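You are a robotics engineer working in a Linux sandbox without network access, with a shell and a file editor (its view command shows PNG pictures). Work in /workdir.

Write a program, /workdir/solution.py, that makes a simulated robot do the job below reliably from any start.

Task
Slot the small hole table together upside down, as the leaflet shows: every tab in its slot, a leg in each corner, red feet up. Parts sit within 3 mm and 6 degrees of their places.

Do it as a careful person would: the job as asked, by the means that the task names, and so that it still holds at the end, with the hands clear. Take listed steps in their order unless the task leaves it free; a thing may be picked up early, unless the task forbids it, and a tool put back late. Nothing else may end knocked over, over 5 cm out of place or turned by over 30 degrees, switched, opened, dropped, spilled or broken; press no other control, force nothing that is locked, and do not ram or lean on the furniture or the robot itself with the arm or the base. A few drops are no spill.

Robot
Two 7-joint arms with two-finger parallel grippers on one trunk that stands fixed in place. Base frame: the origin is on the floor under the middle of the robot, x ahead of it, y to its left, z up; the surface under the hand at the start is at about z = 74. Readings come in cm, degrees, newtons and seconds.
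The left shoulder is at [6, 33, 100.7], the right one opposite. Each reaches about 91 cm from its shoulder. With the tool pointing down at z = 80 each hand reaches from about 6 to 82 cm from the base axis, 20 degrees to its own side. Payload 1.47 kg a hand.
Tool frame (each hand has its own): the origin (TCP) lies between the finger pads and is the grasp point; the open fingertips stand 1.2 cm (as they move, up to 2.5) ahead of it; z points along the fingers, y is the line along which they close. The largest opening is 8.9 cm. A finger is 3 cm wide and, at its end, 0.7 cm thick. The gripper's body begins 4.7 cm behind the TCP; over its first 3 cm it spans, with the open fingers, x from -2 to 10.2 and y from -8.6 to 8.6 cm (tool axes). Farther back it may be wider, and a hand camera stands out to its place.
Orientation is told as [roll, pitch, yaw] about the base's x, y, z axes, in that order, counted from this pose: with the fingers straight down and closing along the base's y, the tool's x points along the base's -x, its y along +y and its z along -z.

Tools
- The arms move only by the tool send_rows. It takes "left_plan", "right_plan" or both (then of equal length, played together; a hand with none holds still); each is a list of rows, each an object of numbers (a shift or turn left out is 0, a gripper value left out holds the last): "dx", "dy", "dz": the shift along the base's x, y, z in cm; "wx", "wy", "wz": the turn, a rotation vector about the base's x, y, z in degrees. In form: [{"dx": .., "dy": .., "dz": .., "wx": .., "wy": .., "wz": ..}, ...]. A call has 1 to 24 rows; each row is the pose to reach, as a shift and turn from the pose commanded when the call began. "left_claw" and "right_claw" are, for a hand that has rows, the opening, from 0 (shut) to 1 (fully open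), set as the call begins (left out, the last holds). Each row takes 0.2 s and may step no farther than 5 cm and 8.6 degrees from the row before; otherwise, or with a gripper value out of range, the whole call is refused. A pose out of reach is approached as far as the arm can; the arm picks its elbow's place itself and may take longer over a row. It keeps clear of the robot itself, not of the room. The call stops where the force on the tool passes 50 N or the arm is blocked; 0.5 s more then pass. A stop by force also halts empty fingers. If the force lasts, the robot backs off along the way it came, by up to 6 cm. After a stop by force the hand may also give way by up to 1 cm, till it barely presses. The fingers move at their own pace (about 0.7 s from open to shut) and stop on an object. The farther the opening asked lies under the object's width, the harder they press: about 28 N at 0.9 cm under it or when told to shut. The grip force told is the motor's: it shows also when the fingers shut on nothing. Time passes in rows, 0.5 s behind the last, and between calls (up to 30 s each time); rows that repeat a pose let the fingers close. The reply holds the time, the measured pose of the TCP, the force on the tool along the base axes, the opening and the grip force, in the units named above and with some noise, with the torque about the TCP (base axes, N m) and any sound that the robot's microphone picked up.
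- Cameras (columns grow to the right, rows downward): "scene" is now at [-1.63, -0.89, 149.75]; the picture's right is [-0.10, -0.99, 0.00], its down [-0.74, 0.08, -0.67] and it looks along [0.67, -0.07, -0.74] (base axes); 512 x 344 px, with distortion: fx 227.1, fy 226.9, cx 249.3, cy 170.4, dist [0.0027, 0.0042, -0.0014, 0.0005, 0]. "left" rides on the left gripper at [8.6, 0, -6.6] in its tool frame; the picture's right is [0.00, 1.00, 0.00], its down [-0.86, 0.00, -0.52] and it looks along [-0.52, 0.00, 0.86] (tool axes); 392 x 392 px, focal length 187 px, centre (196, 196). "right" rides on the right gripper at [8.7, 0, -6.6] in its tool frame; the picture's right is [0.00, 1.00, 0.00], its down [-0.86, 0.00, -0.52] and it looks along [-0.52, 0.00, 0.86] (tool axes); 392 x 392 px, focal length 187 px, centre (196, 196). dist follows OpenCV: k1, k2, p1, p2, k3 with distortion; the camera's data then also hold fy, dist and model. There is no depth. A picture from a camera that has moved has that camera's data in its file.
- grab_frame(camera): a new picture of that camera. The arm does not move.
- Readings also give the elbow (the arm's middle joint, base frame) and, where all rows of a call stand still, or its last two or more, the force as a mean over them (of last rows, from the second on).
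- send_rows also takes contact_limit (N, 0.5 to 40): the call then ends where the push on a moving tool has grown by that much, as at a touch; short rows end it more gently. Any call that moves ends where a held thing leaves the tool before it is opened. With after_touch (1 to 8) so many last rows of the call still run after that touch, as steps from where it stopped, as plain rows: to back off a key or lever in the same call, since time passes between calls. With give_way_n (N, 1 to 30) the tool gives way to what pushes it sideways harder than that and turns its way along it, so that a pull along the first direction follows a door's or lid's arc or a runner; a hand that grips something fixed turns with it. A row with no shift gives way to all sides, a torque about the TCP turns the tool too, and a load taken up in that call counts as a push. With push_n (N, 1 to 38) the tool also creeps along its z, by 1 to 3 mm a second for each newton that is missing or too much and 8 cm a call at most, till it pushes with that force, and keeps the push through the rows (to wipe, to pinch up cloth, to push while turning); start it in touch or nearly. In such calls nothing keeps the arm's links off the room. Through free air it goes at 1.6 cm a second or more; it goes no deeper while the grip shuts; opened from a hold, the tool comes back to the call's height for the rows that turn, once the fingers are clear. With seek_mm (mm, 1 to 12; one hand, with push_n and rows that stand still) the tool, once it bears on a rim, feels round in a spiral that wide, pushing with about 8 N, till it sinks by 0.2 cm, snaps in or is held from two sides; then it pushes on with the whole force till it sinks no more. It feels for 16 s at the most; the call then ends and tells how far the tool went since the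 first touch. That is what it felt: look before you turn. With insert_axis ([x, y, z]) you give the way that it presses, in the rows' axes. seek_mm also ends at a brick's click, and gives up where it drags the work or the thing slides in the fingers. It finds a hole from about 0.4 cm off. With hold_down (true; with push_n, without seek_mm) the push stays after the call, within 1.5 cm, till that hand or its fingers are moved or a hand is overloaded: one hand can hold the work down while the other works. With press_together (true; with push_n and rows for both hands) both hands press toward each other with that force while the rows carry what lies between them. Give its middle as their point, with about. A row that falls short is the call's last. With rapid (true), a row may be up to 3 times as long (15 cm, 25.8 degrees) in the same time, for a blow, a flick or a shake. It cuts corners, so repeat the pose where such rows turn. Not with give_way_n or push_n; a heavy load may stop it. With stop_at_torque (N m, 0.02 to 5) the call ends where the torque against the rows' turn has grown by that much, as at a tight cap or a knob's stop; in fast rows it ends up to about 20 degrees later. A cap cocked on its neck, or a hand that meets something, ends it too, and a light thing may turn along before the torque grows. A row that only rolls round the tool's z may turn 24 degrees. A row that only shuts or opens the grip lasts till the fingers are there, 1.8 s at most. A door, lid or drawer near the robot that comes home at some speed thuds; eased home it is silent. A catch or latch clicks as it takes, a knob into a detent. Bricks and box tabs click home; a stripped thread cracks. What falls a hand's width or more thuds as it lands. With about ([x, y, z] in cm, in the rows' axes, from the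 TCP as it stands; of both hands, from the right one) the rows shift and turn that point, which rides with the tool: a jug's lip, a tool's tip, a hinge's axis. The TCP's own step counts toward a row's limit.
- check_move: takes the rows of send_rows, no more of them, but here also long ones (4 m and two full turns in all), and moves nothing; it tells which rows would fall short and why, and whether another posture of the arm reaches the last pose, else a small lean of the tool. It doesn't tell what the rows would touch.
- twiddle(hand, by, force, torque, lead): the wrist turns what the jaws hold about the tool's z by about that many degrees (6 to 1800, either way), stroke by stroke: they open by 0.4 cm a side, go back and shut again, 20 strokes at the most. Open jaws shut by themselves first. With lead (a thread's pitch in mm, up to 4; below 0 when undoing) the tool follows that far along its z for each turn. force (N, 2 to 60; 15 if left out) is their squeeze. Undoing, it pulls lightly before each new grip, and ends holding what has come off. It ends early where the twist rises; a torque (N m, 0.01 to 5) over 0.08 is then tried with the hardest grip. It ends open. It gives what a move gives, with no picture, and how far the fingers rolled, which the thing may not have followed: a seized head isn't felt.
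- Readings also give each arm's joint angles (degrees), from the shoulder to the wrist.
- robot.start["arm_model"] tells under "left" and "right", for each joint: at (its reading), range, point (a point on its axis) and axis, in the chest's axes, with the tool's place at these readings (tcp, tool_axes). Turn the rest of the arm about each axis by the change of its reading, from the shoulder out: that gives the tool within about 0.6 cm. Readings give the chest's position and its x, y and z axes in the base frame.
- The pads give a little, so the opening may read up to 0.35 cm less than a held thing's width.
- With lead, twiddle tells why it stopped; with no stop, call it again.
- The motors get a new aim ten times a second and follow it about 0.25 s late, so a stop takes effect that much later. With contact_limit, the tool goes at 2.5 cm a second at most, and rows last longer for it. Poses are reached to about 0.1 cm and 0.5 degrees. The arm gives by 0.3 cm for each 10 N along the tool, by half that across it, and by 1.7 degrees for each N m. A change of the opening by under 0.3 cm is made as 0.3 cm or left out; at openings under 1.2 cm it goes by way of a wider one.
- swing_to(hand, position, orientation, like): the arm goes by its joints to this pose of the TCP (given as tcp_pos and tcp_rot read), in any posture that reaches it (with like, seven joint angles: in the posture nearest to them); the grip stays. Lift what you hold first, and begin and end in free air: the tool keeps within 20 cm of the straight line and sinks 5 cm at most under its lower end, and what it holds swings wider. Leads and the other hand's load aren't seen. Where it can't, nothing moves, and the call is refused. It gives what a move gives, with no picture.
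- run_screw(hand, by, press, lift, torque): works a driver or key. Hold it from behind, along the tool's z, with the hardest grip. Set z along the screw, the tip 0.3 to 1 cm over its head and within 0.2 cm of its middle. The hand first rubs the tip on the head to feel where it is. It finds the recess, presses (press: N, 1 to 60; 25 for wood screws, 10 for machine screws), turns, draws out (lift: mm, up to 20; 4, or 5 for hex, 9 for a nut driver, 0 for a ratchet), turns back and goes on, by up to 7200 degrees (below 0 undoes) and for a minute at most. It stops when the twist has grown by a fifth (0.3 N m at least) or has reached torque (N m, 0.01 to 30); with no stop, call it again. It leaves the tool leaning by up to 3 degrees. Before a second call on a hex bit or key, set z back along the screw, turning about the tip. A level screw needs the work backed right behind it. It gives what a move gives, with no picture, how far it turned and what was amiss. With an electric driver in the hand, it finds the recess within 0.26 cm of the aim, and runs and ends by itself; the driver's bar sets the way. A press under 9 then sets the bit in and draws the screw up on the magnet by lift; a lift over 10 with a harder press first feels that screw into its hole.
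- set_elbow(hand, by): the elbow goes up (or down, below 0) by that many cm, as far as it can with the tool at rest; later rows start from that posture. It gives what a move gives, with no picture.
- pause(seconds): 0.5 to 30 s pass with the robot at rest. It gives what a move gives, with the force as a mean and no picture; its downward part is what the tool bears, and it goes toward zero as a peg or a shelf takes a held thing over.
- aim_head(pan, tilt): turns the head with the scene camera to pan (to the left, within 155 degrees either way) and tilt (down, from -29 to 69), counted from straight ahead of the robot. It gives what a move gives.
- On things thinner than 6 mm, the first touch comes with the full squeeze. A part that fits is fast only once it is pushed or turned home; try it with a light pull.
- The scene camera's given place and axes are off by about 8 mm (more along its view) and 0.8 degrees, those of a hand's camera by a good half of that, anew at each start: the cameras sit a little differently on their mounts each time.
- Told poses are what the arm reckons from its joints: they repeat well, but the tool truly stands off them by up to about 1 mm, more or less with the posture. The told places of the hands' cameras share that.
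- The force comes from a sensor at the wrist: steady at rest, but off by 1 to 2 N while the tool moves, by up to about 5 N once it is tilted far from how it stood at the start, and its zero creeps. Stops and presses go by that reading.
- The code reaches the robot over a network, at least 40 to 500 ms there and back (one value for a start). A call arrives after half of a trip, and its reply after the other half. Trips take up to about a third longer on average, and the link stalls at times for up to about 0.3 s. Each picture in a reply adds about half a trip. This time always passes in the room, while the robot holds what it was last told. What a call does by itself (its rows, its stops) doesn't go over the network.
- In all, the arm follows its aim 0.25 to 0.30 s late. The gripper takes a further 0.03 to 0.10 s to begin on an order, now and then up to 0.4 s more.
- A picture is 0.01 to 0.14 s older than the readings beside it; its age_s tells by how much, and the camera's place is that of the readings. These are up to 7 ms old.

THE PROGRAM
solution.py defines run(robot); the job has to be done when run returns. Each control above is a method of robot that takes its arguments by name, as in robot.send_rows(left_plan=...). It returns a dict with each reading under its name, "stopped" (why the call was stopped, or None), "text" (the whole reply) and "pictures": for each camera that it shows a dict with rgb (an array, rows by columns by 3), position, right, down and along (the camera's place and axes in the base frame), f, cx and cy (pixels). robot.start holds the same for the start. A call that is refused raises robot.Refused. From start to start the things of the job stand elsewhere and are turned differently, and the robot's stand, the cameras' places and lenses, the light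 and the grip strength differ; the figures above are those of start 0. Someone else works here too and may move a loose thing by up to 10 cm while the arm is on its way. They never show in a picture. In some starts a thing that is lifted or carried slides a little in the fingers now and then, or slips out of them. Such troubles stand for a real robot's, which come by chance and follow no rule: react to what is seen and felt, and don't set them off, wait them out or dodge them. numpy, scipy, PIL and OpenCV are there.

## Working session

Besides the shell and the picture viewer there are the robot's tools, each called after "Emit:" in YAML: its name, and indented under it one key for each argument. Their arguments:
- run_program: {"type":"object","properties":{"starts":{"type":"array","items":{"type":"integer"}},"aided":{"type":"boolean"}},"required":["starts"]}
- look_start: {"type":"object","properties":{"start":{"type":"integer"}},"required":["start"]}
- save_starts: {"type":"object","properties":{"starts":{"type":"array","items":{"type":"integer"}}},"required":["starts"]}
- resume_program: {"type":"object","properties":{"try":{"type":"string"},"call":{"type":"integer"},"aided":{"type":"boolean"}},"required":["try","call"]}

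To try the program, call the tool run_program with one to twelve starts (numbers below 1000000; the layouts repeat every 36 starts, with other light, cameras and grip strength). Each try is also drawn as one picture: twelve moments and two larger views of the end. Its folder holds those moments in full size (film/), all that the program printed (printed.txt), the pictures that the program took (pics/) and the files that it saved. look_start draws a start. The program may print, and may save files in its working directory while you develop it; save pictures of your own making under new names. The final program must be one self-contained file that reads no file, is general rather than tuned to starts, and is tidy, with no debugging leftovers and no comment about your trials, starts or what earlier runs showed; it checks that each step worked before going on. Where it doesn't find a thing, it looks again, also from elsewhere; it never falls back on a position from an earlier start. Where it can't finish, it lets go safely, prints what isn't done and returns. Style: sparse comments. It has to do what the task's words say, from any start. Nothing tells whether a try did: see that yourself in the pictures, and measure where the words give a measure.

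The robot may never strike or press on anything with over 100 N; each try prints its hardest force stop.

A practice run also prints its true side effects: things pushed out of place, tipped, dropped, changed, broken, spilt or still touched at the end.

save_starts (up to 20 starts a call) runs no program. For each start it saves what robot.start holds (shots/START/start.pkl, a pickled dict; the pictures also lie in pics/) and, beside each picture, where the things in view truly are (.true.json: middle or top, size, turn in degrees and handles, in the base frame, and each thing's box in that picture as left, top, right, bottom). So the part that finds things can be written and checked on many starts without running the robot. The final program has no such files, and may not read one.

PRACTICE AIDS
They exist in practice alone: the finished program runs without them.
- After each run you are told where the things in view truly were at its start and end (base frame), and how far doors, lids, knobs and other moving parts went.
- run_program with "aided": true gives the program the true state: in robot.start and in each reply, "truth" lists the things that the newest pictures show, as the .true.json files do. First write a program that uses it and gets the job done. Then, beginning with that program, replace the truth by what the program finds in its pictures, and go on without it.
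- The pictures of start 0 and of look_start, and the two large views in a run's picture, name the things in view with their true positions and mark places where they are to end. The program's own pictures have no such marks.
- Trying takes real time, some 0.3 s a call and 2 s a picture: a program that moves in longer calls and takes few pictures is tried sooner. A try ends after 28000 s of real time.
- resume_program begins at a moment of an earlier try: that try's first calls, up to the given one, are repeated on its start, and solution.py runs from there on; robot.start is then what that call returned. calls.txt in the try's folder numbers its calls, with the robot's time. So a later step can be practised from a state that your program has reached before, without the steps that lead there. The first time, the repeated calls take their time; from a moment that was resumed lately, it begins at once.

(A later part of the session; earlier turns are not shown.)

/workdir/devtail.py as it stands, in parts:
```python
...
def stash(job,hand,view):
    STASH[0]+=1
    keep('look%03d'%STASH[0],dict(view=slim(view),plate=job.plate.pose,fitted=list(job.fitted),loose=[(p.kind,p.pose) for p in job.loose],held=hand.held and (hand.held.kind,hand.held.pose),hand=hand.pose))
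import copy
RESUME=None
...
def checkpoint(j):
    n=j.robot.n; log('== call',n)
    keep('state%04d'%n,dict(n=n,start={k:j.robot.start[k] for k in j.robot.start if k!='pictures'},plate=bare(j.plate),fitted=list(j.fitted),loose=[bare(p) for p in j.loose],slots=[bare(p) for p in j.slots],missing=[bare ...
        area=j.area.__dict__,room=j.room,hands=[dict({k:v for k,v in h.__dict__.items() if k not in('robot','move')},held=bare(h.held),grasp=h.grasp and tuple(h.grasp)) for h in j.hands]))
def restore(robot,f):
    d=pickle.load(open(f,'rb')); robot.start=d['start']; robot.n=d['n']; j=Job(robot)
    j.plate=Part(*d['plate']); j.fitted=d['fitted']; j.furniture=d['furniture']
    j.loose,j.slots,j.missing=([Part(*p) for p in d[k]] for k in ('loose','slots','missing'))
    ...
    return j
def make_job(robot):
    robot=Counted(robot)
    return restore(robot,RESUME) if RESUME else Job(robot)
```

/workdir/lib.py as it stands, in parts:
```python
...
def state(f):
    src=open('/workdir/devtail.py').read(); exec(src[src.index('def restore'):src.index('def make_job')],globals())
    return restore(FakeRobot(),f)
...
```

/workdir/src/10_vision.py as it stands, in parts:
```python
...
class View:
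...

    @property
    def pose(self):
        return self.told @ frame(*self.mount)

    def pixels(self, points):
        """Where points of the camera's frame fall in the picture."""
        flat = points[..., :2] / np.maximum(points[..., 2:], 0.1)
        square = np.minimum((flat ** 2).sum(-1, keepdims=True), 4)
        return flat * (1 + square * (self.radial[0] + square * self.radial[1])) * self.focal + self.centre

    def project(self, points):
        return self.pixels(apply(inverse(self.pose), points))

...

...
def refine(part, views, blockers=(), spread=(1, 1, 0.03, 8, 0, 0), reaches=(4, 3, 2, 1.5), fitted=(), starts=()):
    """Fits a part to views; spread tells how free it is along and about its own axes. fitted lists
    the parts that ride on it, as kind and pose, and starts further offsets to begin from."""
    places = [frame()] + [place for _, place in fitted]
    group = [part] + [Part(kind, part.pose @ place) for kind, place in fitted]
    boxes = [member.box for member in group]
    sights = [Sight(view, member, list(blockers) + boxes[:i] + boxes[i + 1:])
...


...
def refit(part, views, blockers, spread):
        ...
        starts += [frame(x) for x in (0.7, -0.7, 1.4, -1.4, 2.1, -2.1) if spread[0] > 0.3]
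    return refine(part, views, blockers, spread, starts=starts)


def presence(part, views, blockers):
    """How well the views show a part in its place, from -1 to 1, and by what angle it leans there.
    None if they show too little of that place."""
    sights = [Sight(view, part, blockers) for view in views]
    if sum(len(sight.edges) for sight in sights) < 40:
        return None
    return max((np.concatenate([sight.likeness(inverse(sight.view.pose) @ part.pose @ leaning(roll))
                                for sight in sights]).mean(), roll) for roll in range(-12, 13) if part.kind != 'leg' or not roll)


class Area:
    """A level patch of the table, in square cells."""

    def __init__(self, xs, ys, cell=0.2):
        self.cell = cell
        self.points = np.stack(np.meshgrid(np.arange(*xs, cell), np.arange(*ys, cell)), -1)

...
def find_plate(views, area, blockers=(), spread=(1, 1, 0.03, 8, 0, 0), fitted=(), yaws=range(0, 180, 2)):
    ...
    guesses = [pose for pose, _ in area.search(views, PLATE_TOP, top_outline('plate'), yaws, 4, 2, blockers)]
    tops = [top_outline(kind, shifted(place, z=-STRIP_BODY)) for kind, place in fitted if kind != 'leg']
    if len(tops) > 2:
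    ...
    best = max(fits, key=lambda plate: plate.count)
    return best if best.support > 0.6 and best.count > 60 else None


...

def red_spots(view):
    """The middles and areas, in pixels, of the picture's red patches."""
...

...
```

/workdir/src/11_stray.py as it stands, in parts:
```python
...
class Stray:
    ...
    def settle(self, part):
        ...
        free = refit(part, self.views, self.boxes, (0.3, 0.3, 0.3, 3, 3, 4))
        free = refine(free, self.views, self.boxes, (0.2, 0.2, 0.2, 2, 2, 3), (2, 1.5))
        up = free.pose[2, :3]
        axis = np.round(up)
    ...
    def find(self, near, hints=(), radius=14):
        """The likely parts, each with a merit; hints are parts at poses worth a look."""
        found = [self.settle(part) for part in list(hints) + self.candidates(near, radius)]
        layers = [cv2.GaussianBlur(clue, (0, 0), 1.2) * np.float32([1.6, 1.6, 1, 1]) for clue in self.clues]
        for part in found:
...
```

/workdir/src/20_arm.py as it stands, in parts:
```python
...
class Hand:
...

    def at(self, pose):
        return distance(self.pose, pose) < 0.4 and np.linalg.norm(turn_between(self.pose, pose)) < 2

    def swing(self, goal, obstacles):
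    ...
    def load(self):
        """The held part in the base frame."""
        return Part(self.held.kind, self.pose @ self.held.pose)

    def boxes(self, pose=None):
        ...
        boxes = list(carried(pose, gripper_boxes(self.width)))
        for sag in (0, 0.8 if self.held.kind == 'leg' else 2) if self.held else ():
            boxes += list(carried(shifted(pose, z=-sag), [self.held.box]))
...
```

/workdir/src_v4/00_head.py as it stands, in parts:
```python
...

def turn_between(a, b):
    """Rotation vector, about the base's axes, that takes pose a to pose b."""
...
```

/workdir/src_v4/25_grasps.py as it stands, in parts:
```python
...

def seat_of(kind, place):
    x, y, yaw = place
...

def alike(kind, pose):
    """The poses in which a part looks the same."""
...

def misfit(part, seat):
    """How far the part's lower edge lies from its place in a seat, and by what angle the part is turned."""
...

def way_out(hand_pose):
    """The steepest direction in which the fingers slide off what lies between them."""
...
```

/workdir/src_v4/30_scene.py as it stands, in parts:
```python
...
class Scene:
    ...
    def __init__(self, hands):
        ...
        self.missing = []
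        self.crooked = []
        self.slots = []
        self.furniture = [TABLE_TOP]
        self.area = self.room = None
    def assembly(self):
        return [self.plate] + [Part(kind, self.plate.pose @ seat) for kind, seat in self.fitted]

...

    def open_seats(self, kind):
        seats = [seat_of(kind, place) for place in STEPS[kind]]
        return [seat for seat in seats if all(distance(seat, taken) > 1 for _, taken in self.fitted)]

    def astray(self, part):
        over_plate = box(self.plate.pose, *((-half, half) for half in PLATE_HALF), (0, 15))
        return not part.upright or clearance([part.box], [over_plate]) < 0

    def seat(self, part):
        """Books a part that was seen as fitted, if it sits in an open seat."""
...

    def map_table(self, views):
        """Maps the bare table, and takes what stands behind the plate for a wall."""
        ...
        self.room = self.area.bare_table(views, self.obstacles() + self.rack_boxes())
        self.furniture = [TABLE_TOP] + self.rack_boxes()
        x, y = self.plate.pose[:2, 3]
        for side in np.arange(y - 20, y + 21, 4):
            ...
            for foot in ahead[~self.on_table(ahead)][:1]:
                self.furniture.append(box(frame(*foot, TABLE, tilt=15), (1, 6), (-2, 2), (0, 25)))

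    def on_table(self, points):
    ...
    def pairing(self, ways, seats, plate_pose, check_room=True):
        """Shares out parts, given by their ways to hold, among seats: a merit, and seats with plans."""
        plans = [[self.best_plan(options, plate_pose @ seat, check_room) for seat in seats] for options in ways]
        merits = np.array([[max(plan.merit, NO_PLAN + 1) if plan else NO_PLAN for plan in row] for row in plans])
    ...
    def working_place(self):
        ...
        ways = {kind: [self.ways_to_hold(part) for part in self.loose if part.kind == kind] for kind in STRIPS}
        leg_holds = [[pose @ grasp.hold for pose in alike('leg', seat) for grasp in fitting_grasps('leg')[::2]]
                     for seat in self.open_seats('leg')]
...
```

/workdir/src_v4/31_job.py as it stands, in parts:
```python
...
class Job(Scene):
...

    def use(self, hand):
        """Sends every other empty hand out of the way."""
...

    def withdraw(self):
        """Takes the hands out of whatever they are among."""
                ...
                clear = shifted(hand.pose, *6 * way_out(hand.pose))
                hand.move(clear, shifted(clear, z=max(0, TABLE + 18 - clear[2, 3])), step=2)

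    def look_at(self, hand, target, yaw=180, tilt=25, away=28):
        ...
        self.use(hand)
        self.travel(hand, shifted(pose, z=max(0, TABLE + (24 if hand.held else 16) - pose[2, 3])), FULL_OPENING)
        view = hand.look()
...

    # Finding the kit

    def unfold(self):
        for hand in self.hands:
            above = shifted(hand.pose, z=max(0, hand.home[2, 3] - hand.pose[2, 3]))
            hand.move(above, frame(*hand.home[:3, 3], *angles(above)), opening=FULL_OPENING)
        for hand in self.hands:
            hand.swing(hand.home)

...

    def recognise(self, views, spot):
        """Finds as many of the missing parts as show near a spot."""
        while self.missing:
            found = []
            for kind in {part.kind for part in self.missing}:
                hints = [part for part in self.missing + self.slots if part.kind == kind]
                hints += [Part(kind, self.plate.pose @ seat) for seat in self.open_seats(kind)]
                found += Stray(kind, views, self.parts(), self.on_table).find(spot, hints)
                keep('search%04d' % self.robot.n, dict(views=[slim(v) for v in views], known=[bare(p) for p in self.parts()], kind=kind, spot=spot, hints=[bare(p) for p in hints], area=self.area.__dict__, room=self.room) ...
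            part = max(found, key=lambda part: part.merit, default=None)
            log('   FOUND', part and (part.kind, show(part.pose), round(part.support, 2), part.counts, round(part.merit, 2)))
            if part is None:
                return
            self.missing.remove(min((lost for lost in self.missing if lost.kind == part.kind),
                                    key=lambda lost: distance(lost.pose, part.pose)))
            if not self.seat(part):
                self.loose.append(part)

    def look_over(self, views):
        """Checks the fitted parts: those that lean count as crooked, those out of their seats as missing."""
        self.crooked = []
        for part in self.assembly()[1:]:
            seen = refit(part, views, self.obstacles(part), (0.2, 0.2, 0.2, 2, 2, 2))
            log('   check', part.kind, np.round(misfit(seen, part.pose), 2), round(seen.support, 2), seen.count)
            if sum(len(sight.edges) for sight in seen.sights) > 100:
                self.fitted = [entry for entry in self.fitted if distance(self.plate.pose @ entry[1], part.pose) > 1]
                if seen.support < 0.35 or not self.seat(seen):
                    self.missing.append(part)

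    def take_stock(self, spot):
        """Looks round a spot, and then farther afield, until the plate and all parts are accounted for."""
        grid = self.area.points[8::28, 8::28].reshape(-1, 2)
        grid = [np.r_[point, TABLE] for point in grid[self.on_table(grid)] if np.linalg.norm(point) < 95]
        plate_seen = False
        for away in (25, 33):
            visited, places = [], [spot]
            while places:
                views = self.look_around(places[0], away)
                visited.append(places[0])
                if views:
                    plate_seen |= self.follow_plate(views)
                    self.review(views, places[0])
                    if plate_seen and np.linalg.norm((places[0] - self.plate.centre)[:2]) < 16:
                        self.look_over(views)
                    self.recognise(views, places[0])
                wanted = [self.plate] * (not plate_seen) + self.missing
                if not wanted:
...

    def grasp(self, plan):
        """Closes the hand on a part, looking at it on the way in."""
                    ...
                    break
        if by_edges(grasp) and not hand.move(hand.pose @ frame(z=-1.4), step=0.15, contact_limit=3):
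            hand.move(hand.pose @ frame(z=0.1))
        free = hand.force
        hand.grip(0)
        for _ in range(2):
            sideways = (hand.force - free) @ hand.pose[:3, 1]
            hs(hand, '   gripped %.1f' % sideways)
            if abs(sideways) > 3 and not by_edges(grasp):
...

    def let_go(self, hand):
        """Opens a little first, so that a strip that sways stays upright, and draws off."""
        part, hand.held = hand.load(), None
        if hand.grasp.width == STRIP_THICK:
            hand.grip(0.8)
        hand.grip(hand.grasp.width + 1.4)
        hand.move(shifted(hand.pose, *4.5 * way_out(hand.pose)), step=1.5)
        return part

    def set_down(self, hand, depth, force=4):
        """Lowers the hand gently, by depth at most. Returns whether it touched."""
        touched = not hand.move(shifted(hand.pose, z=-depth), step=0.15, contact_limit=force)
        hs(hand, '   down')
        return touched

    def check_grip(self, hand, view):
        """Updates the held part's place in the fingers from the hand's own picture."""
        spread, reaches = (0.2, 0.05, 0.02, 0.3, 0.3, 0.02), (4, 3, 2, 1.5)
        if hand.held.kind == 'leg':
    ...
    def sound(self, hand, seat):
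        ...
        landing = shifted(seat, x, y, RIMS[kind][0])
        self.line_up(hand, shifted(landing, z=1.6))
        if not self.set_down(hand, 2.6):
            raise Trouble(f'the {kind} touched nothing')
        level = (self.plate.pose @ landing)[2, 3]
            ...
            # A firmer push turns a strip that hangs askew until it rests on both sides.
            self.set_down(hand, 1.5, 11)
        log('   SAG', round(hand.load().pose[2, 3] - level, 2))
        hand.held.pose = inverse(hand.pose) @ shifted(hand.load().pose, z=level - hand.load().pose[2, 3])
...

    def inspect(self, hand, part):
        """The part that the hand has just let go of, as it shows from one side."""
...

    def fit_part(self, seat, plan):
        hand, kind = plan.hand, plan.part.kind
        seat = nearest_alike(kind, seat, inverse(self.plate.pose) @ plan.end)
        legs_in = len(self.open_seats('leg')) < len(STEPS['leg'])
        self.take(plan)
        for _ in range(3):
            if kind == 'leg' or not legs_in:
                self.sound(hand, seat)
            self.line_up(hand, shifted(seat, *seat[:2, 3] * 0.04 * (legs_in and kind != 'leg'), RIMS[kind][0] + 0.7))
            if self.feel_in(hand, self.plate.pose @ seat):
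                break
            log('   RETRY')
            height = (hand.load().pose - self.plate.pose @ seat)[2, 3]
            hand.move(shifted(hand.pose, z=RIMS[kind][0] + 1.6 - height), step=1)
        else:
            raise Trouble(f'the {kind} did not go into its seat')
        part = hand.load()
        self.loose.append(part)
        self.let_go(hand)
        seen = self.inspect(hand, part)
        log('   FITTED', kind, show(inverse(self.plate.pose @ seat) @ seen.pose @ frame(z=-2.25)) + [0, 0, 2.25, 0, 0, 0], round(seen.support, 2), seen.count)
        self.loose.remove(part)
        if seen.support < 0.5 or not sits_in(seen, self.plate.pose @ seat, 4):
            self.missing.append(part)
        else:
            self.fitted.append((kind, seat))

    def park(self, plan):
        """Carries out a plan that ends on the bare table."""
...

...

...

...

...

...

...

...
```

View /workdir/v/a.png

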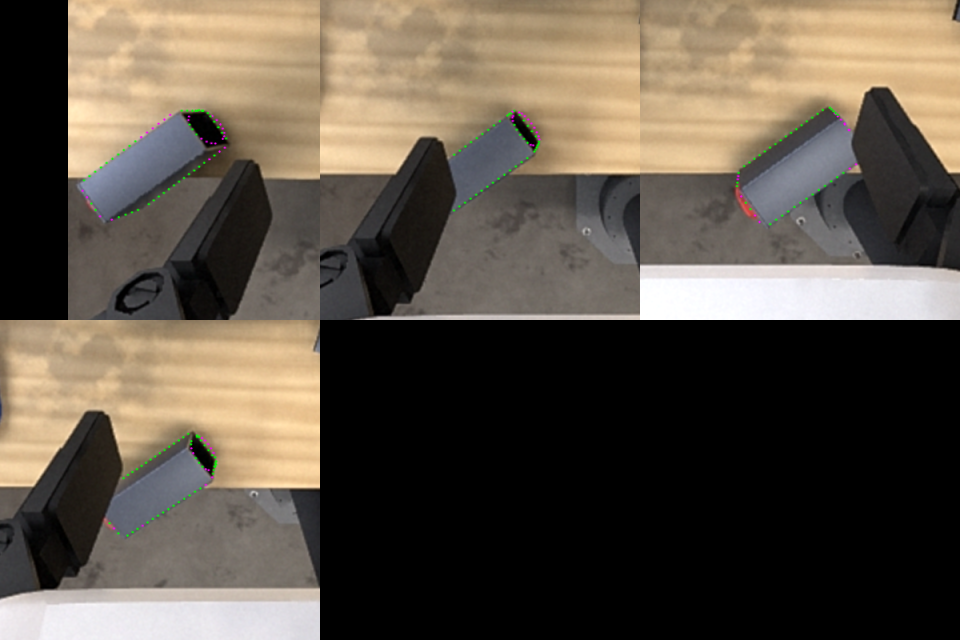

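```bash
cd /workdir && python3 - <<'E'
from p1 import sub
sub('00_head.py',
"""    @property
    def upright(self):
        return self.pose[2, 2] > 0.98 and abs(self.pose[2, 0]) < 0.02
""","""    @property
    def upright(self):
        return self.pose[2, 2] > 0.98 and abs(self.pose[2, 0]) < 0.02

    def on(self, base):
        \"\"\"The part in the frame in which base, its own frame so far, is given.\"\"\"
        return Part(self.kind, base @ self.pose)


SEATS = [Part(kind, frame(x, y, LEG_BODY + FOOT if kind == 'leg' else STRIP_BODY, yaw))
         for kind, places in STEPS.items() for x, y, yaw in places]
""")
sub('10_vision.py',
"""fitted lists
    the parts that ride on it, as kind and pose, and starts further offsets to begin from.\"\"\"
    places = [frame()] + [place for _, place in fitted]
    group = [part] + [Part(kind, part.pose @ place) for kind, place in fitted]
""","""fitted lists
    the parts that ride on it, and starts further offsets to begin from.\"\"\"
    places = [frame()] + [seat.pose for seat in fitted]
    group = [part] + [seat.on(part.pose) for seat in fitted]
""",
"""    return refine(part, views, blockers, spread, starts=starts)
""","""    seen = refine(part, views, blockers, spread, starts=starts)
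    seen.support *= not lacks_foot(seen, views, blockers)
    return seen
""",
("def presence(","class Area"),
'''def presence(part, views, blockers):
    """How well the views show a part in its place, from -1 to 1, and by what angle it leans there.
    None if they show too little of that place."""
    sights = [Sight(view, part, blockers) for view in views]
    if sum(len(sight.edges) for sight in sights) < 30:
        return None

    def likeness(offset):
        return np.concatenate([s.likeness(inverse(s.view.pose) @ part.pose @ offset) for s in sights]).mean()

    best, lean = max((likeness(leaning(roll)), roll) for roll in ([0] if part.kind == 'leg' else range(-16, 17)))
    raised = max(likeness(frame(z=z, tilt=tilt)) for z, tilt in ((0.5, 0), (0.3, 2), (0.3, -2)))
    return best * (raised < best + 0.05 and not lacks_foot(part, views, blockers)), lean


''',
"""    tops = [top_outline(kind, shifted(place, z=-STRIP_BODY)) for kind, place in fitted if kind != 'leg']""",
"""    tops = [top_outline(seat.kind, shifted(seat.pose, z=-STRIP_BODY)) for seat in fitted if seat.kind != 'leg']""",
"best.support > 0.6 and best.count > 60","best.support > (0.52 if fitted else 0.6) and best.count > 60",
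"""def red_spots(view):""",'''def lacks_foot(part, views, blockers):
    """Whether the part is a leg and the views show no red where its foot should be."""
    if part.kind != 'leg':
        return False
    points = apply(part.pose, np.c_[circle(0, 0, 1.1)[:, :2], np.full(12, -FOOT / 2)])
    blockers = [box(part.pose, (-2.2, 2.2), (-2.2, 2.2), (-FOOT, -FOOT - LEG_BODY)), *blockers]
    red = []
    for view in views:
        column, row = np.rint(view.project(points[view.shows(points, blockers)])).astype(int).T
        red += list(cv2.dilate(is_red(view).astype(np.uint8), np.ones((3, 3)))[row, column])
    return len(red) > 5 and np.mean(red) < 0.3


def red_spots(view):''')
sub('11_stray.py',
"""        found = [self.settle(part) for part in list(hints) + self.candidates(near, radius)]
""","""        found = list(hints) + self.candidates(near, radius)
        if self.kind == 'leg':
            found += [Part('leg', part.pose @ frame(z=-LEG_BODY - 2 * FOOT, roll=180)) for part in found]
        found = [self.settle(part) for part in found]
""",
"""        free = refine(free, self.views, self.boxes, (0.2, 0.2, 0.2, 2, 2, 3), (2, 1.5))
""","""        if not free.support:
            return free
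        free = refine(free, self.views, self.boxes, (0.2, 0.2, 0.2, 2, 2, 3), (2, 1.5))
""")
sub('20_arm.py',"0.8 if self.held.kind == 'leg' else 2)","1 if self.held.kind == 'leg' else 3)",
"return Part(self.held.kind, self.pose @ self.held.pose)","return self.held.on(self.pose)")
sub('25_grasps.py',("def seat_of(","def alike("),"",("def misfit(","def way_out("),"")
sub('30_scene.py',
"        self.crooked = []\n","        self.crooked = []\n        self.walls = []\n",
"[Part(kind, self.plate.pose @ seat) for kind, seat in self.fitted]","[seat.on(self.plate.pose) for seat in self.fitted]",
("    def open_seats(","    def astray("),
'''    def open_seats(self, kind):
        return [seat for seat in SEATS if seat.kind == kind and seat not in self.fitted]

    def due(self):
        """The kind of part that the leaflet's present step takes."""
        return next((kind for kind in STEPS if self.open_seats(kind)), None)

''',
("    def seat(self, part)","    def map_table("),"",
"        self.furniture = [TABLE_TOP] + self.rack_boxes()\n","",
"""                self.furniture.append(box(frame(*foot, TABLE, tilt=15), (1, 6), (-2, 2), (0, 25)))
""","""                self.walls.append(box(frame(*foot, TABLE, tilt=15), (1, 6), (-2, 2), (0, 25)))
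        self.furniture = [TABLE_TOP] + self.rack_boxes() + self.walls
""",
"self.best_plan(options, plate_pose @ seat, check_room)","self.best_plan(options, plate_pose @ seat.pose, check_room)",
"for pose in alike('leg', seat) for","for pose in alike('leg', seat.pose) for",
)
sub('31_job.py',
("    def use(self, hand):","    def withdraw("),
'''    def around(self, hand):
        """All that a hand might meet."""
        return self.obstacles() + [TABLE_TOP] + [b for other in self.hands if other is not hand for b in other.boxes()]

    def use(self, hand):
        """Sends every other empty hand out of the way, and unwinds an arm that needs it."""
        for other in self.hands:
            if not other.held and (other.cramped() or other is not hand and not other.at(other.home)):
                self.travel(other, other.home, FULL_OPENING)
                if other.cramped():
                    log('   UNWIND', other.side, other.joints)
                    other.swing(other.home, self.around(other))
        self.busy = hand or self.busy

    def travel(self, hand, goal, opening=None):
        """Up, across and down. A load passes as low as it can, an empty hand above all parts."""
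        obstacles = self.around(hand)
        across, lowest = np.hypot(*(goal - hand.pose)[:2, 3]), min(hand.pose[2, 3], goal[2, 3])
        if across < (2 if hand.held else 0.6) and np.linalg.norm(turn_between(hand.pose, goal)) < 3:
            obstacles = []
        elif across > 10 and not hand.held:
            lowest = max(lowest, TABLE + 16)
        for z in np.arange(lowest, TABLE + 35, 1).tolist() + [TABLE + 35]:
            start, end = at_least(hand.pose, z), at_least(goal, z)
            if all(clearance(hand.boxes(pose), obstacles) > 1 for pose in [start] + hand.way(start, end, 2)):
                break
        if distance(hand.pose, start) > 0.1 and not hand.move(start, step=3):
            raise Trouble('the hand met something on its way up')
        through = hand.move(end, opening=opening)
        if through and not hand.at(end) and (hand.cramped() or not hand.at(end, 3)):
            hs(hand, '   SWING to %s joints %s from' % (show(end), hand.joints))
            high = TABLE + self.chance.uniform(26, 34)
            hand.move(at_least(hand.pose, high))
            hand.swing(at_least(end, high), self.around(hand))
            through = hand.move(end)
        if through and hand.at(end) and distance(end, goal) > 0.1:
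            through = hand.move(goal, step=2.5, contact_limit=12)
        if not (through and hand.at(goal)):
            hs(hand, '   SHORT of %s joints %s at' % (show(goal), hand.joints))
            raise Trouble('the hand could not get to where it was going')

''',
"hand.move(clear, shifted(clear, z=max(0, TABLE + 18 - clear[2, 3])), step=2)","hand.move(clear, at_least(clear, TABLE + 18), step=2)",
"self.travel(hand, shifted(pose, z=max(0, TABLE + (24 if hand.held else 16) - pose[2, 3])), FULL_OPENING)","self.travel(hand, at_least(pose, TABLE + (26 if hand.held else 16)), FULL_OPENING)",
"""    # Finding the kit
""",'''    def glance(self, hand, pose):
        """A view from beside and above a pose of the hand."""
        self.travel(hand, max((shifted(pose, *side * pose[:2, 1], 10) for side in (-8, 8)), key=hand.reserve), 2.2)
        hand.rest()
        return hand.look()

    # Finding the kit
''',
"above = shifted(hand.pose, z=max(0, hand.home[2, 3] - hand.pose[2, 3]))","above = at_least(hand.pose, hand.home[2, 3])",
"hand.swing(hand.home)","hand.swing(hand.home, self.around(hand))",
("    def recognise(","    def take_stock("),
'''    def recognise(self, views, spot):
        """Finds as many of the missing parts as show near a spot."""
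        while self.missing:
            found = []
            for kind in sorted({part.kind for part in self.missing}):
                hints = [part for part in self.missing + self.slots if part.kind == kind]
                found += Stray(kind, views, self.parts(), self.on_table).find(spot, hints)
                keep('search%04d' % self.robot.n, dict(views=[slim(v) for v in views], known=[bare(p) for p in self.parts()], kind=kind, spot=spot, hints=[bare(p) for p in hints], area=self.area.__dict__, room=self.room))
            found = [part for part in found if clearance([part.box], self.walls + self.obstacles()) > -1.5]
            part = max(found, key=lambda part: part.merit, default=None)
            log('   FOUND', part and (part.kind, show(part.pose), round(part.support, 2), round(float(part.merit), 2)))
            if part is None:
                return
            self.account_for(part)
            self.loose.append(part)

    def account_for(self, part):
        self.missing.remove(min((lost for lost in self.missing if lost.kind == part.kind),
                                key=lambda lost: distance(lost.pose, part.pose)))

    def look_over(self, views, seats=SEATS):
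        """Squares the views with the plate, and tells by them which seats are filled and which strips lean."""
        for view in views:
            seen = refine(self.plate, [view], [part.box for part in self.loose], (0.15, 0.15, 0.15, 0.3, 0.3, 0.3),
                          (3, 2, 1.5), self.fitted)
            if seen.count > 150:
                view.told = self.plate.pose @ inverse(seen.pose) @ view.told
        for seat in seats:
            part, booked = seat.on(self.plate.pose), seat in self.fitted
            sought = any(lost.kind == part.kind for lost in self.missing)
            seen = (booked or sought) and presence(part, views, self.obstacles(part))
            if seen:
                likeness, lean = seen
                log('   check' if booked and likeness > 0.45 and abs(lean) < 2 and len(seats) > 1 else '   CHECK', part.kind, booked, round(likeness, 2), lean)
                if booked and likeness < 0.3:
                    self.fitted.remove(seat)
                    self.missing.append(part)
                elif not booked and likeness > 0.35:
                    self.fitted.append(seat)
                    self.account_for(part)
                self.crooked = [other for other in self.crooked if other is not seat]
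                if seat in self.fitted and abs(lean) > 3:
                    self.crooked.append(seat)

''',
"""                    self.review(views, places[0])
                    if plate_seen and np.linalg.norm((places[0] - self.plate.centre)[:2]) < 16:
                        self.look_over(views)
""","""                    if plate_seen and np.linalg.norm((places[0] - self.plate.centre)[:2]) < 16:
                        self.look_over(views)
                    self.review(views, places[0])
""",
("    def grasp(self, plan):","        if by_edges(grasp) and not hand.move"),
'''    def sight(self, part, pose, view, spread):
        """The part's pose, nearest to the given one, as a view shows it."""
        seen = refit(Part(part.kind, pose), [view], self.obstacles(part), spread)
        log('   seen', show(inverse(pose) @ seen.pose), round(seen.support, 2), seen.count)
        if seen.support < 0.4:
            raise Trouble(f'the {part.kind} was no longer there')
        part.pose = seen.pose
        return seen.pose

    def approach(self, plan):
        """Brings the open fingers round a part, looking at it on the way in. Returns the part's pose."""
        part, hand, pose, grasp = plan.part, plan.hand, plan.start, plan.grasp
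        spread = [0.4, 0.4, 0.01, 3, 0, 0] if part.upright else [0.3, 0.3, 0.2, 1.5, 1.5, 1.5]
        self.use(hand)
        if grasp.width == STRIP_THICK:
            # The hand will see the strip edge on, which tells little of its place along its length.
            spread[0] = 0.02
            if part.upright:
                pose = self.sight(part, pose, self.glance(hand, pose @ grasp.pose), (0.4, 0.4, 0.01, 3, 0, 2))
        for away in (6, 0):
            for _ in range(3):
                goal = shifted(pose @ grasp.pose, *away * way_out(pose @ grasp.pose))
                if away:
                    self.travel(hand, goal, grasp.opening)
                elif not hand.move(goal, step=2.5, contact_limit=8) and distance(hand.pose, goal) > 0.6:
                    hs(hand, '   met')
                    raise Trouble(f'the fingers met something beside the {part.kind}')
                hand.rest()
                pose, before = self.sight(part, pose, hand.look(), spread), pose
                if distance(pose, before) < (0.3 if away else 0.2):
                    break
        return pose

    def grasp(self, plan):
        part, hand, grasp = plan.part, plan.hand, plan.grasp
        log('take', part.kind, hand.side, show(plan.start), 'grasp', show(grasp.pose), 'merit', round(plan.merit, 1))
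        pose = self.approach(plan)
''',
'''        """Opens a little first, so that a strip that sways stays upright, and draws off."""
        part, hand.held = hand.load(), None
        if hand.grasp.width == STRIP_THICK:
            hand.grip(0.8)
''','''        """Opens and draws off. A strip is first left to stop swaying between the barely open fingers."""
        part, hand.held = hand.load(), None
        if hand.grasp.width == STRIP_THICK:
            hand.grip(0.8)
            hand.rest(1.5)
''',
"spread, reaches = (0.2, 0.05, 0.02, 0.3, 0.3, 0.02), (4, 3, 2, 1.5)","spread, reaches = (0.03, 0.05, 0.02, 0.3, 0.1, 0.02), (4, 3, 2, 1.5)",
"""        self.line_up(hand, shifted(landing, z=1.6))
        if not self.set_down(hand, 2.6):
""","""        height = 1.6 if kind == 'leg' else 3.2
        self.line_up(hand, shifted(landing, z=height))
        if not self.set_down(hand, height + 1):
""",
"""            self.set_down(hand, 1.5, 11)
""","""            self.set_down(hand, 3.5, 11)
""",
("    def inspect(self","    def park(self"),
'''    def fit_part(self, seat, plan):
        hand, kind = plan.hand, seat.kind
        place = nearest_alike(kind, seat.pose, inverse(self.plate.pose) @ plan.end)
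        # Legs that are in already leave a strip no room to be set down beside its seat.
        crowded = kind != 'leg' and any(other.kind == 'leg' for other in self.fitted)
        if not hand.held:
            self.take(plan)
        for _ in range(3):
            if not crowded:
                self.sound(hand, place)
            self.line_up(hand, shifted(place, *place[:2, 3] * 0.04 * crowded, RIMS[kind][0] + 0.7))
            if self.feel_in(hand, self.plate.pose @ place):
                break
            log('   RETRY')
            height = (hand.load().pose - self.plate.pose @ place)[2, 3]
            hand.move(shifted(hand.pose, z=RIMS[kind][0] + 1.6 - height), step=1)
        else:
            raise Trouble(f'the {kind} did not go into its seat')
        self.fitted.append(seat)
        log('   FITTED', kind)
        release = hand.pose
        self.let_go(hand)
        views = [self.glance(hand, release)]
        if not self.follow_plate(views):
            raise Trouble('the plate did not show')
        self.look_over(views, [seat])

''',
"""        self.travel(hand, shifted(plan.end, z=3) @ inverse(hand.held.pose))
        if not self.set_down(hand, 4.5, 4 if kind == 'leg' else 10):""",
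"""        self.travel(hand, shifted(plan.end, z=4) @ inverse(hand.held.pose))
        if not self.set_down(hand, 5.5, 4 if kind == 'leg' else 10):""",
"""        part = hand.load()
        ways = [Plan(0, part, hand, part.pose, hand.grasp, None, [])]
""","""        part, ways = hand.load(), [present_hold(hand)]
""",
"""        self.use(offer.hand)

""","""        self.use(offer.hand)
        if kind == self.due() and not self.crooked and not any(map(self.astray, self.loose)):
            seat, plan = self.pairing([[present_hold(offer.hand)]], self.open_seats(kind), self.plate.pose)[1][0]
            if plan and not plan.blocking:
                self.fit_part(seat, plan)

""",
"""                return self.clear_away(way.blocking[0])
""","""                return self.make_room(way)
""",
"""    def clear_away(self, leg, keep_clear=()):
""","""    def make_room(self, plan):
        \"\"\"Moves a leg that stands in the way of a plan.\"\"\"
        poses = [plan.start @ plan.grasp.pose] + ([] if plan.end is None else [plan.end @ plan.grasp.hold])
        self.clear_away(plan.blocking[0], np.vstack([carried(pose, gripper_boxes(plan.grasp.opening)) for pose in poses]))

    def clear_away(self, leg, keep_clear):
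""",
"""    def straighten(self, kind, seat):""","""    def straighten(self, seat):""",
"""        ways = self.ways_to_hold(Part(kind, self.plate.pose @ seat), straightening_grasps())
        log('STRAIGHTEN', kind, len(ways))
        if not ways:
            raise Trouble(f'a {kind} leaned where no hand could get at it')
""","""        ways = self.ways_to_hold(seat.on(self.plate.pose), self.varied(straightening_grasps()))
        log('STRAIGHTEN', seat.kind, len(ways))
        if not ways:
            raise Trouble(f'a {seat.kind} leaned where no hand could get at it')
""",
"            return self.clear_away(ways[0].blocking[0])\n","            return self.make_room(ways[0])\n",
"""        for opening in (0, 0.8, 1.8):
            hand.grip(opening)
        hand.move(shifted(hand.pose, z=4), step=1.5)
        self.doubt = self.plate.centre
""","""        hand.grip(0)
        self.draw_off(hand, grasp)
        self.doubt = self.plate.centre
""",
("    def let_go(self, hand):","    def set_down("),
'''    def let_go(self, hand):
        part, hand.held = hand.load(), None
        self.draw_off(hand, hand.grasp)
        return part

    def draw_off(self, hand, grasp):
        """Opens and backs away. A strip is first left to stop swaying between the barely open fingers."""
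        if grasp.width == STRIP_THICK:
            hand.grip(0.8)
            hand.rest(1.5)
        hand.grip(grasp.width + 1.4)
        hand.move(shifted(hand.pose, *4.5 * way_out(hand.pose)), step=1.5)

''',
"            return self.clear_away(plan.blocking[0], self.corridor(goal))\n",
"            return self.make_room(plan)\n",
"            return self.clear_away(plan.blocking[0])\n        self.fit_part","            return self.make_room(plan)\n        self.fit_part",
"""            return self.straighten(*self.crooked.pop())
        kind = next((kind for kind in STEPS if self.open_seats(kind)), None)
        if kind is None:
""","""            return self.straighten(self.crooked[0])
        if self.due() is None:
""",
"        self.advance(kind)\n","        self.advance(self.due())\n",
)
sub('00_head.py',"""def turn_between(""","""def at_least(pose, height):
    return shifted(pose, z=max(0, height - pose[2, 3]))


def turn_between(""")
sub('20_arm.py',"""    def at(self, pose):
        return distance(self.pose, pose) < 0.4 and np.linalg.norm(turn_between(self.pose, pose)) < 2
""","""    def at(self, pose, slack=1):
        return distance(self.pose, pose) < 0.4 * slack and np.linalg.norm(turn_between(self.pose, pose)) < 2 * slack
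""")
sub('25_grasps.py',"def way_out(","""def present_hold(hand):
    return Plan(0, hand.load(), hand, hand.load().pose, hand.grasp, None, [])


def way_out(""")
s=open('devtail.py').read()
s=s.replace("fitted=list(job.fitted)","fitted=[SEATS.index(s) for s in job.fitted]").replace("fitted=list(j.fitted)","fitted=[SEATS.index(s) for s in j.fitted],crooked=[SEATS.index(s) for s in j.crooked],walls=j.walls")
s=s.replace("j.fitted=d['fitted']; j.furniture=d['furniture']","j.fitted=[SEATS[i] if isinstance(i,int) else min(SEATS,key=lambda s:distance(s.pose,i[1])) for i in d['fitted']]; j.crooked=[SEATS[i] for i in d.get('crooked',[])]; j.walls=d.get('walls',[]); j.furniture=d['furniture']")
s=s.replace("if k not in('robot','move')","if k not in('robot','move','play')")
s=s.replace("""def make_job(robot):
    robot=Counted(robot)
    return restore(robot,RESUME) if RESUME else Job(robot)
""","""INJECT=0; MAXDROPS=5
def make_job(robot):
    robot=Counted(robot)
    job=restore(robot,RESUME) if RESUME else Job(robot)
    seen=collections.Counter(); step=job.step
    def guarded():
        try: step()
        except (Trouble,robot.Refused) as t:
            k=(str(t),len(job.fitted)); seen[k]+=1
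            if seen[k]>4 and not isinstance(t,Slipped): raise DeadEnd('dev: repeated '+str(t))
            raise
    job.step=guarded
    if INJECT:
        rng=np.random.default_rng(int(abs(robot.start['left_tcp_pos'][0])*100)+robot.n+int(np.asarray(robot.start['pictures']['scene']['rgb']).sum()%1000 if 'pictures' in robot.start else 0)); drops=[0]
        def wrap_play(h):
            play=h.play
            def f(poses,opening=None,**o):
                if h.held and not o and len(poses)>3 and distance(poses[-1],h.aim)>8 and h.pose[2,3]<TABLE+25 and drops[0]<MAXDROPS and abs(poses[-1][2,3]-h.aim[2,3])<5 and rng.random()<INJECT:
                    drops[0]+=1; k=rng.integers(1,len(poses)-1); play(poses[:k]); log('DROP',h.held.kind,show(h.load().pose))
                    play(poses[k:k+2],None,**{h.side+'_claw':(h.grasp.width+1.2)/8.9})
                    return play(poses[k+2:k+26] or poses[-1:],None,**{h.side+'_claw':0.0}) and h.rest(1)
                return play(poses,opening,**o)
            h.play=f
        for h in job.hands: wrap_play(h)
    return job
""")
open('devtail.py','w').write(s)
E
grep -n "seat_of\|sits_in\|misfit\|\.seat(" src/*.py; ./build.sh devtail.py; python3 -m pyflakes solution.py 2>/dev/null | head
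python3 t18.py runs/025_start41/search0508.pkl; python3 t18.py runs/025_start41/search0687.pkl
cat > t15.py <<'E'
from lib import *
def f2(x): return 'None' if x is None else '%.2f/%d'%x
for f in sorted(glob.glob('runs/02[25]*/final.pkl'))+['runs/025_start41/search0687.pkl']:
    d=pk(f); views=[unslim(v) for v in d['views']]; J=Job(FakeRobot()); J.plate=Part('plate',d['plate'] if 'plate' in d else d['known'][0][1]); J.fitted=list(SEATS); print(f)
    log=lambda *a:0
    J.look_over(views); print(len(J.fitted),[s.kind for s in J.crooked],[p.kind for p in J.missing])
    for off in (frame(),frame(z=-0.5),frame(z=-0.3,tilt=2),frame(z=-0.15)):
        print('  ',*[f2(presence(Part(s.kind,J.plate.pose@s.pose@off),views,J.obstacles(s.on(J.plate.pose)))) for s in SEATS])
E
python3 t15.py
```

```text
2019 solution.py
6.5143210887908936
[  35.9    38.36   75.94 -150.74   87.79   83.54] [39.11 33.89 75.92] 0.79 163 0.85 0.53
[ 36.17  38.08  77.32  19.5  -73.76 -72.94] [39.38 33.64 76.87] 0.38 77 0.64 0.09
[ 35.38  38.1   78.94  35.38 -23.51 -89.52] [38.58 33.63 78.89] 0.37 65 0.63 0.08
[  36.44   38.68   75.65 -144.75   12.38  111.33] [39.05 34.25 77.6 ] 0.33 62 0.62 0.07
[  36.84   37.9    79.69 -158.44   63.98   72.7 ] [40.13 33.55 78.98] 0.34 51 0.57 0.07
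[ 36.38  38.62  75.96 156.14 -66.   146.94] [39.02 34.17 77.83] 0.32 61 0.62 0.06
7.7863099575042725
[  63.42   -7.18   74.39   75.58    0.   -180.  ] [63.42 -7.18 79.89] 0.66 106 0.23 0.1
[  63.42   -7.18   74.39  165.47    0.   -180.  ] [63.42 -7.18 79.89] 0.66 105 0.23 0.1
[  63.42   -7.18   74.39 -104.46   -0.    180.  ] [63.42 -7.18 79.89] 0.65 106 0.23 0.1
[  81.06   -9.11   73.64   73.17   18.05 -175.94] [81.92 -7.6  78.86] 0.36 101 0.28 0.04
[ 80.89  -8.82  74.06 -18.18   2.05 161.39] [81.62 -7.21 79.27] 0.37 101 0.25 0.03
[ 63.43  -7.14  86.02 165.23  -0.19   0.59] [63.4  -7.19 80.52] 0.0 104 0.26 0.0
runs/022_start15/final.pkl
   check long rib True 0.61 0
   check long rib True 0.69 0
   check cross rib True 0.63 0
   check cross rib True 0.64 0
   check long apron True 0.68 0
   check long apron True 0.58 0
   check short apron True 0.75 0
   check short apron True 0.67 0
   check leg True 0.67 0
   check leg True 0.74 0
   check leg True 0.72 0
   check leg True 0.68 0
12 [] []
   0.61/0 0.69/0 0.63/0 0.64/0 0.68/0 0.58/0 0.75/0 0.67/0 0.67/0 0.74/0 0.72/0 0.68/0
   0.00/-1 0.00/2 0.00/1 0.00/-3 0.00/-3 0.60/4 0.00/5 0.00/-5 0.00/0 0.00/0 0.00/0 0.00/0
   0.00/-1 0.00/1 0.00/1 0.00/-1 0.00/-2 0.00/1 0.00/4 0.00/-2 0.00/0 0.00/0 0.00/0 0.00/0
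   0.61/0 0.72/0 0.61/1 0.63/-1 0.81/-1 0.56/1 0.78/1 0.68/-1 0.66/0 0.69/0 0.73/0 0.68/0
runs/022_start41/final.pkl
   check long rib True 0.65 0
   check long rib True 0.64 0
   check cross rib True 0.67 0
   check cross rib True 0.67 0
   CHECK long apron True 0.7 -14
   check long apron True 0.65 0
   check short apron True 0.73 0
   check short apron True 0.7 0
   check leg True 0.64 0
   check leg True 0.72 0
   check leg True 0.59 0
   check leg True 0.66 0
12 ['long apron'] []
   0.65/0 0.64/0 0.67/0 0.67/0 0.70/-14 0.65/0 0.73/0 0.70/0 0.64/0 0.72/0 0.59/0 0.66/0
   0.00/-1 0.00/2 0.00/2 0.00/-3 0.46/-16 0.00/3 0.00/4 0.00/-5 0.00/0 0.00/0 0.00/0 0.00/0
   0.00/0 0.00/1 0.00/1 0.00/-1 0.57/-14 0.00/1 0.00/2 0.00/-1 0.00/0 0.00/0 0.00/0 0.62/0
   0.69/0 0.64/1 0.65/1 0.66/-1 0.67/-15 0.67/0 0.79/1 0.71/-1 0.63/0 0.74/0 0.59/0 0.69/0
runs/025_start40/final.pkl
   check long rib True 0.68 0
   check long rib True 0.7 0
   check cross rib True 0.67 0
   check cross rib True 0.69 0
   check long apron True 0.67 0
   check long apron True 0.68 0
   check short apron True 0.78 0
   check short apron True 0.68 0
   check leg True 0.69 0
   check leg True 0.74 0
   check leg True 0.69 0
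   check leg True 0.73 0
12 [] []
   0.68/0 0.70/0 0.67/0 0.69/0 0.67/0 0.68/0 0.78/0 0.68/0 0.69/0 0.74/0 0.69/0 0.73/0
   0.00/-1 0.00/2 0.00/2 0.00/-3 0.00/-4 0.00/4 0.00/5 0.00/-5 0.00/0 0.00/0 0.00/0 0.00/0
   0.00/0 0.00/1 0.00/1 0.00/-1 0.00/-1 0.00/3 0.00/1 0.00/-2 0.00/0 0.00/0 0.00/0 0.00/0
   0.69/0 0.68/0 0.65/1 0.67/-1 0.70/0 0.63/1 0.78/1 0.66/-1 0.64/0 0.68/0 0.68/0 0.74/0
runs/025_start75/final.pkl
   check long rib True 0.63 0
   check long rib True 0.63 0
   check cross rib True 0.64 0
   check cross rib True 0.64 0
   check long apron True 0.72 0
   check long apron True 0.63 0
   CHECK short apron True 0.67 9
   check short apron True 0.77 0
   check leg True 0.65 0
   check leg True 0.61 0
   check leg True 0.66 0
   check leg True 0.67 0
12 ['short apron'] []
   0.63/0 0.63/0 0.64/0 0.64/0 0.72/0 0.63/0 0.67/9 0.77/0 0.65/0 0.61/0 0.66/0 0.67/0
   0.00/-2 0.00/2 0.00/3 0.00/-2 0.00/-3 0.00/4 0.51/14 0.00/-6 0.00/0 0.00/0 0.00/0 0.00/0
   0.00/-1 0.00/1 0.00/1 0.00/-1 0.00/-1 0.00/1 0.52/10 0.00/0 0.00/0 0.00/0 0.00/0 0.00/0
   0.62/0 0.62/0 0.65/1 0.64/0 0.74/-1 0.63/1 0.67/10 0.77/0 0.67/0 0.70/0 0.54/0 0.66/0
runs/025_start83/final.pkl
   check long rib True 0.6 0
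   check long rib True 0.64 0
   check cross rib True 0.65 0
   check cross rib True 0.55 0
   check long apron True 0.73 0
   check long apron True 0.64 0
   check short apron True 0.59 0
   check short apron True 0.71 0
   check leg True 0.64 0
   check leg True 0.7 0
   check leg True 0.66 0
   check leg True 0.66 0
12 [] []
   0.60/0 0.64/0 0.65/0 0.55/0 0.73/0 0.64/0 0.59/0 0.71/0 0.64/0 0.70/0 0.66/0 0.66/0
   0.00/-2 0.00/1 0.00/2 0.00/-1 0.00/-5 0.00/3 0.57/4 0.00/-2 0.00/0 0.00/0 0.00/0 0.00/0
   0.00/0 0.00/0 0.00/1 0.00/-1 0.00/-1 0.00/1 0.58/1 0.00/-2 0.00/0 0.00/0 0.00/0 0.00/0
   0.60/0 0.63/0 0.65/1 0.54/0 0.73/-1 0.62/1 0.62/1 0.78/-1 0.62/0 0.74/0 0.63/0 0.65/0
runs/025_start41/search0687.pkl
   check long rib True 0.65 0
   check long rib True 0.69 0
   check cross rib True 0.69 0
   check cross rib True 0.63 0
   check long apron True 0.73 0
   check long apron True 0.67 0
   check short apron True 0.71 0
   check short apron True 0.67 0
   check leg True 0.79 0
   check leg True 0.66 0
   CHECK leg True 0.0 0
11 [] ['leg']
   0.65/0 0.58/0 0.69/0 0.57/0 0.73/0 0.61/0 0.71/0 0.42/0 0.79/0 0.66/0 None 0.00/0
   0.00/-4 0.00/-1 0.00/1 0.00/-1 0.81/-5 0.00/0 0.00/5 0.00/-6 0.00/0 0.00/0 None 0.00/0
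   0.00/-1 0.00/0 0.00/0 0.52/0 0.00/-3 0.00/0 0.00/2 0.00/-1 0.00/0 0.00/0 None 0.00/0
   0.69/-1 0.62/0 0.70/1 0.60/0 0.87/-1 0.64/0 0.72/1 0.42/-1 0.80/0 0.64/0 None 0.00/0
```

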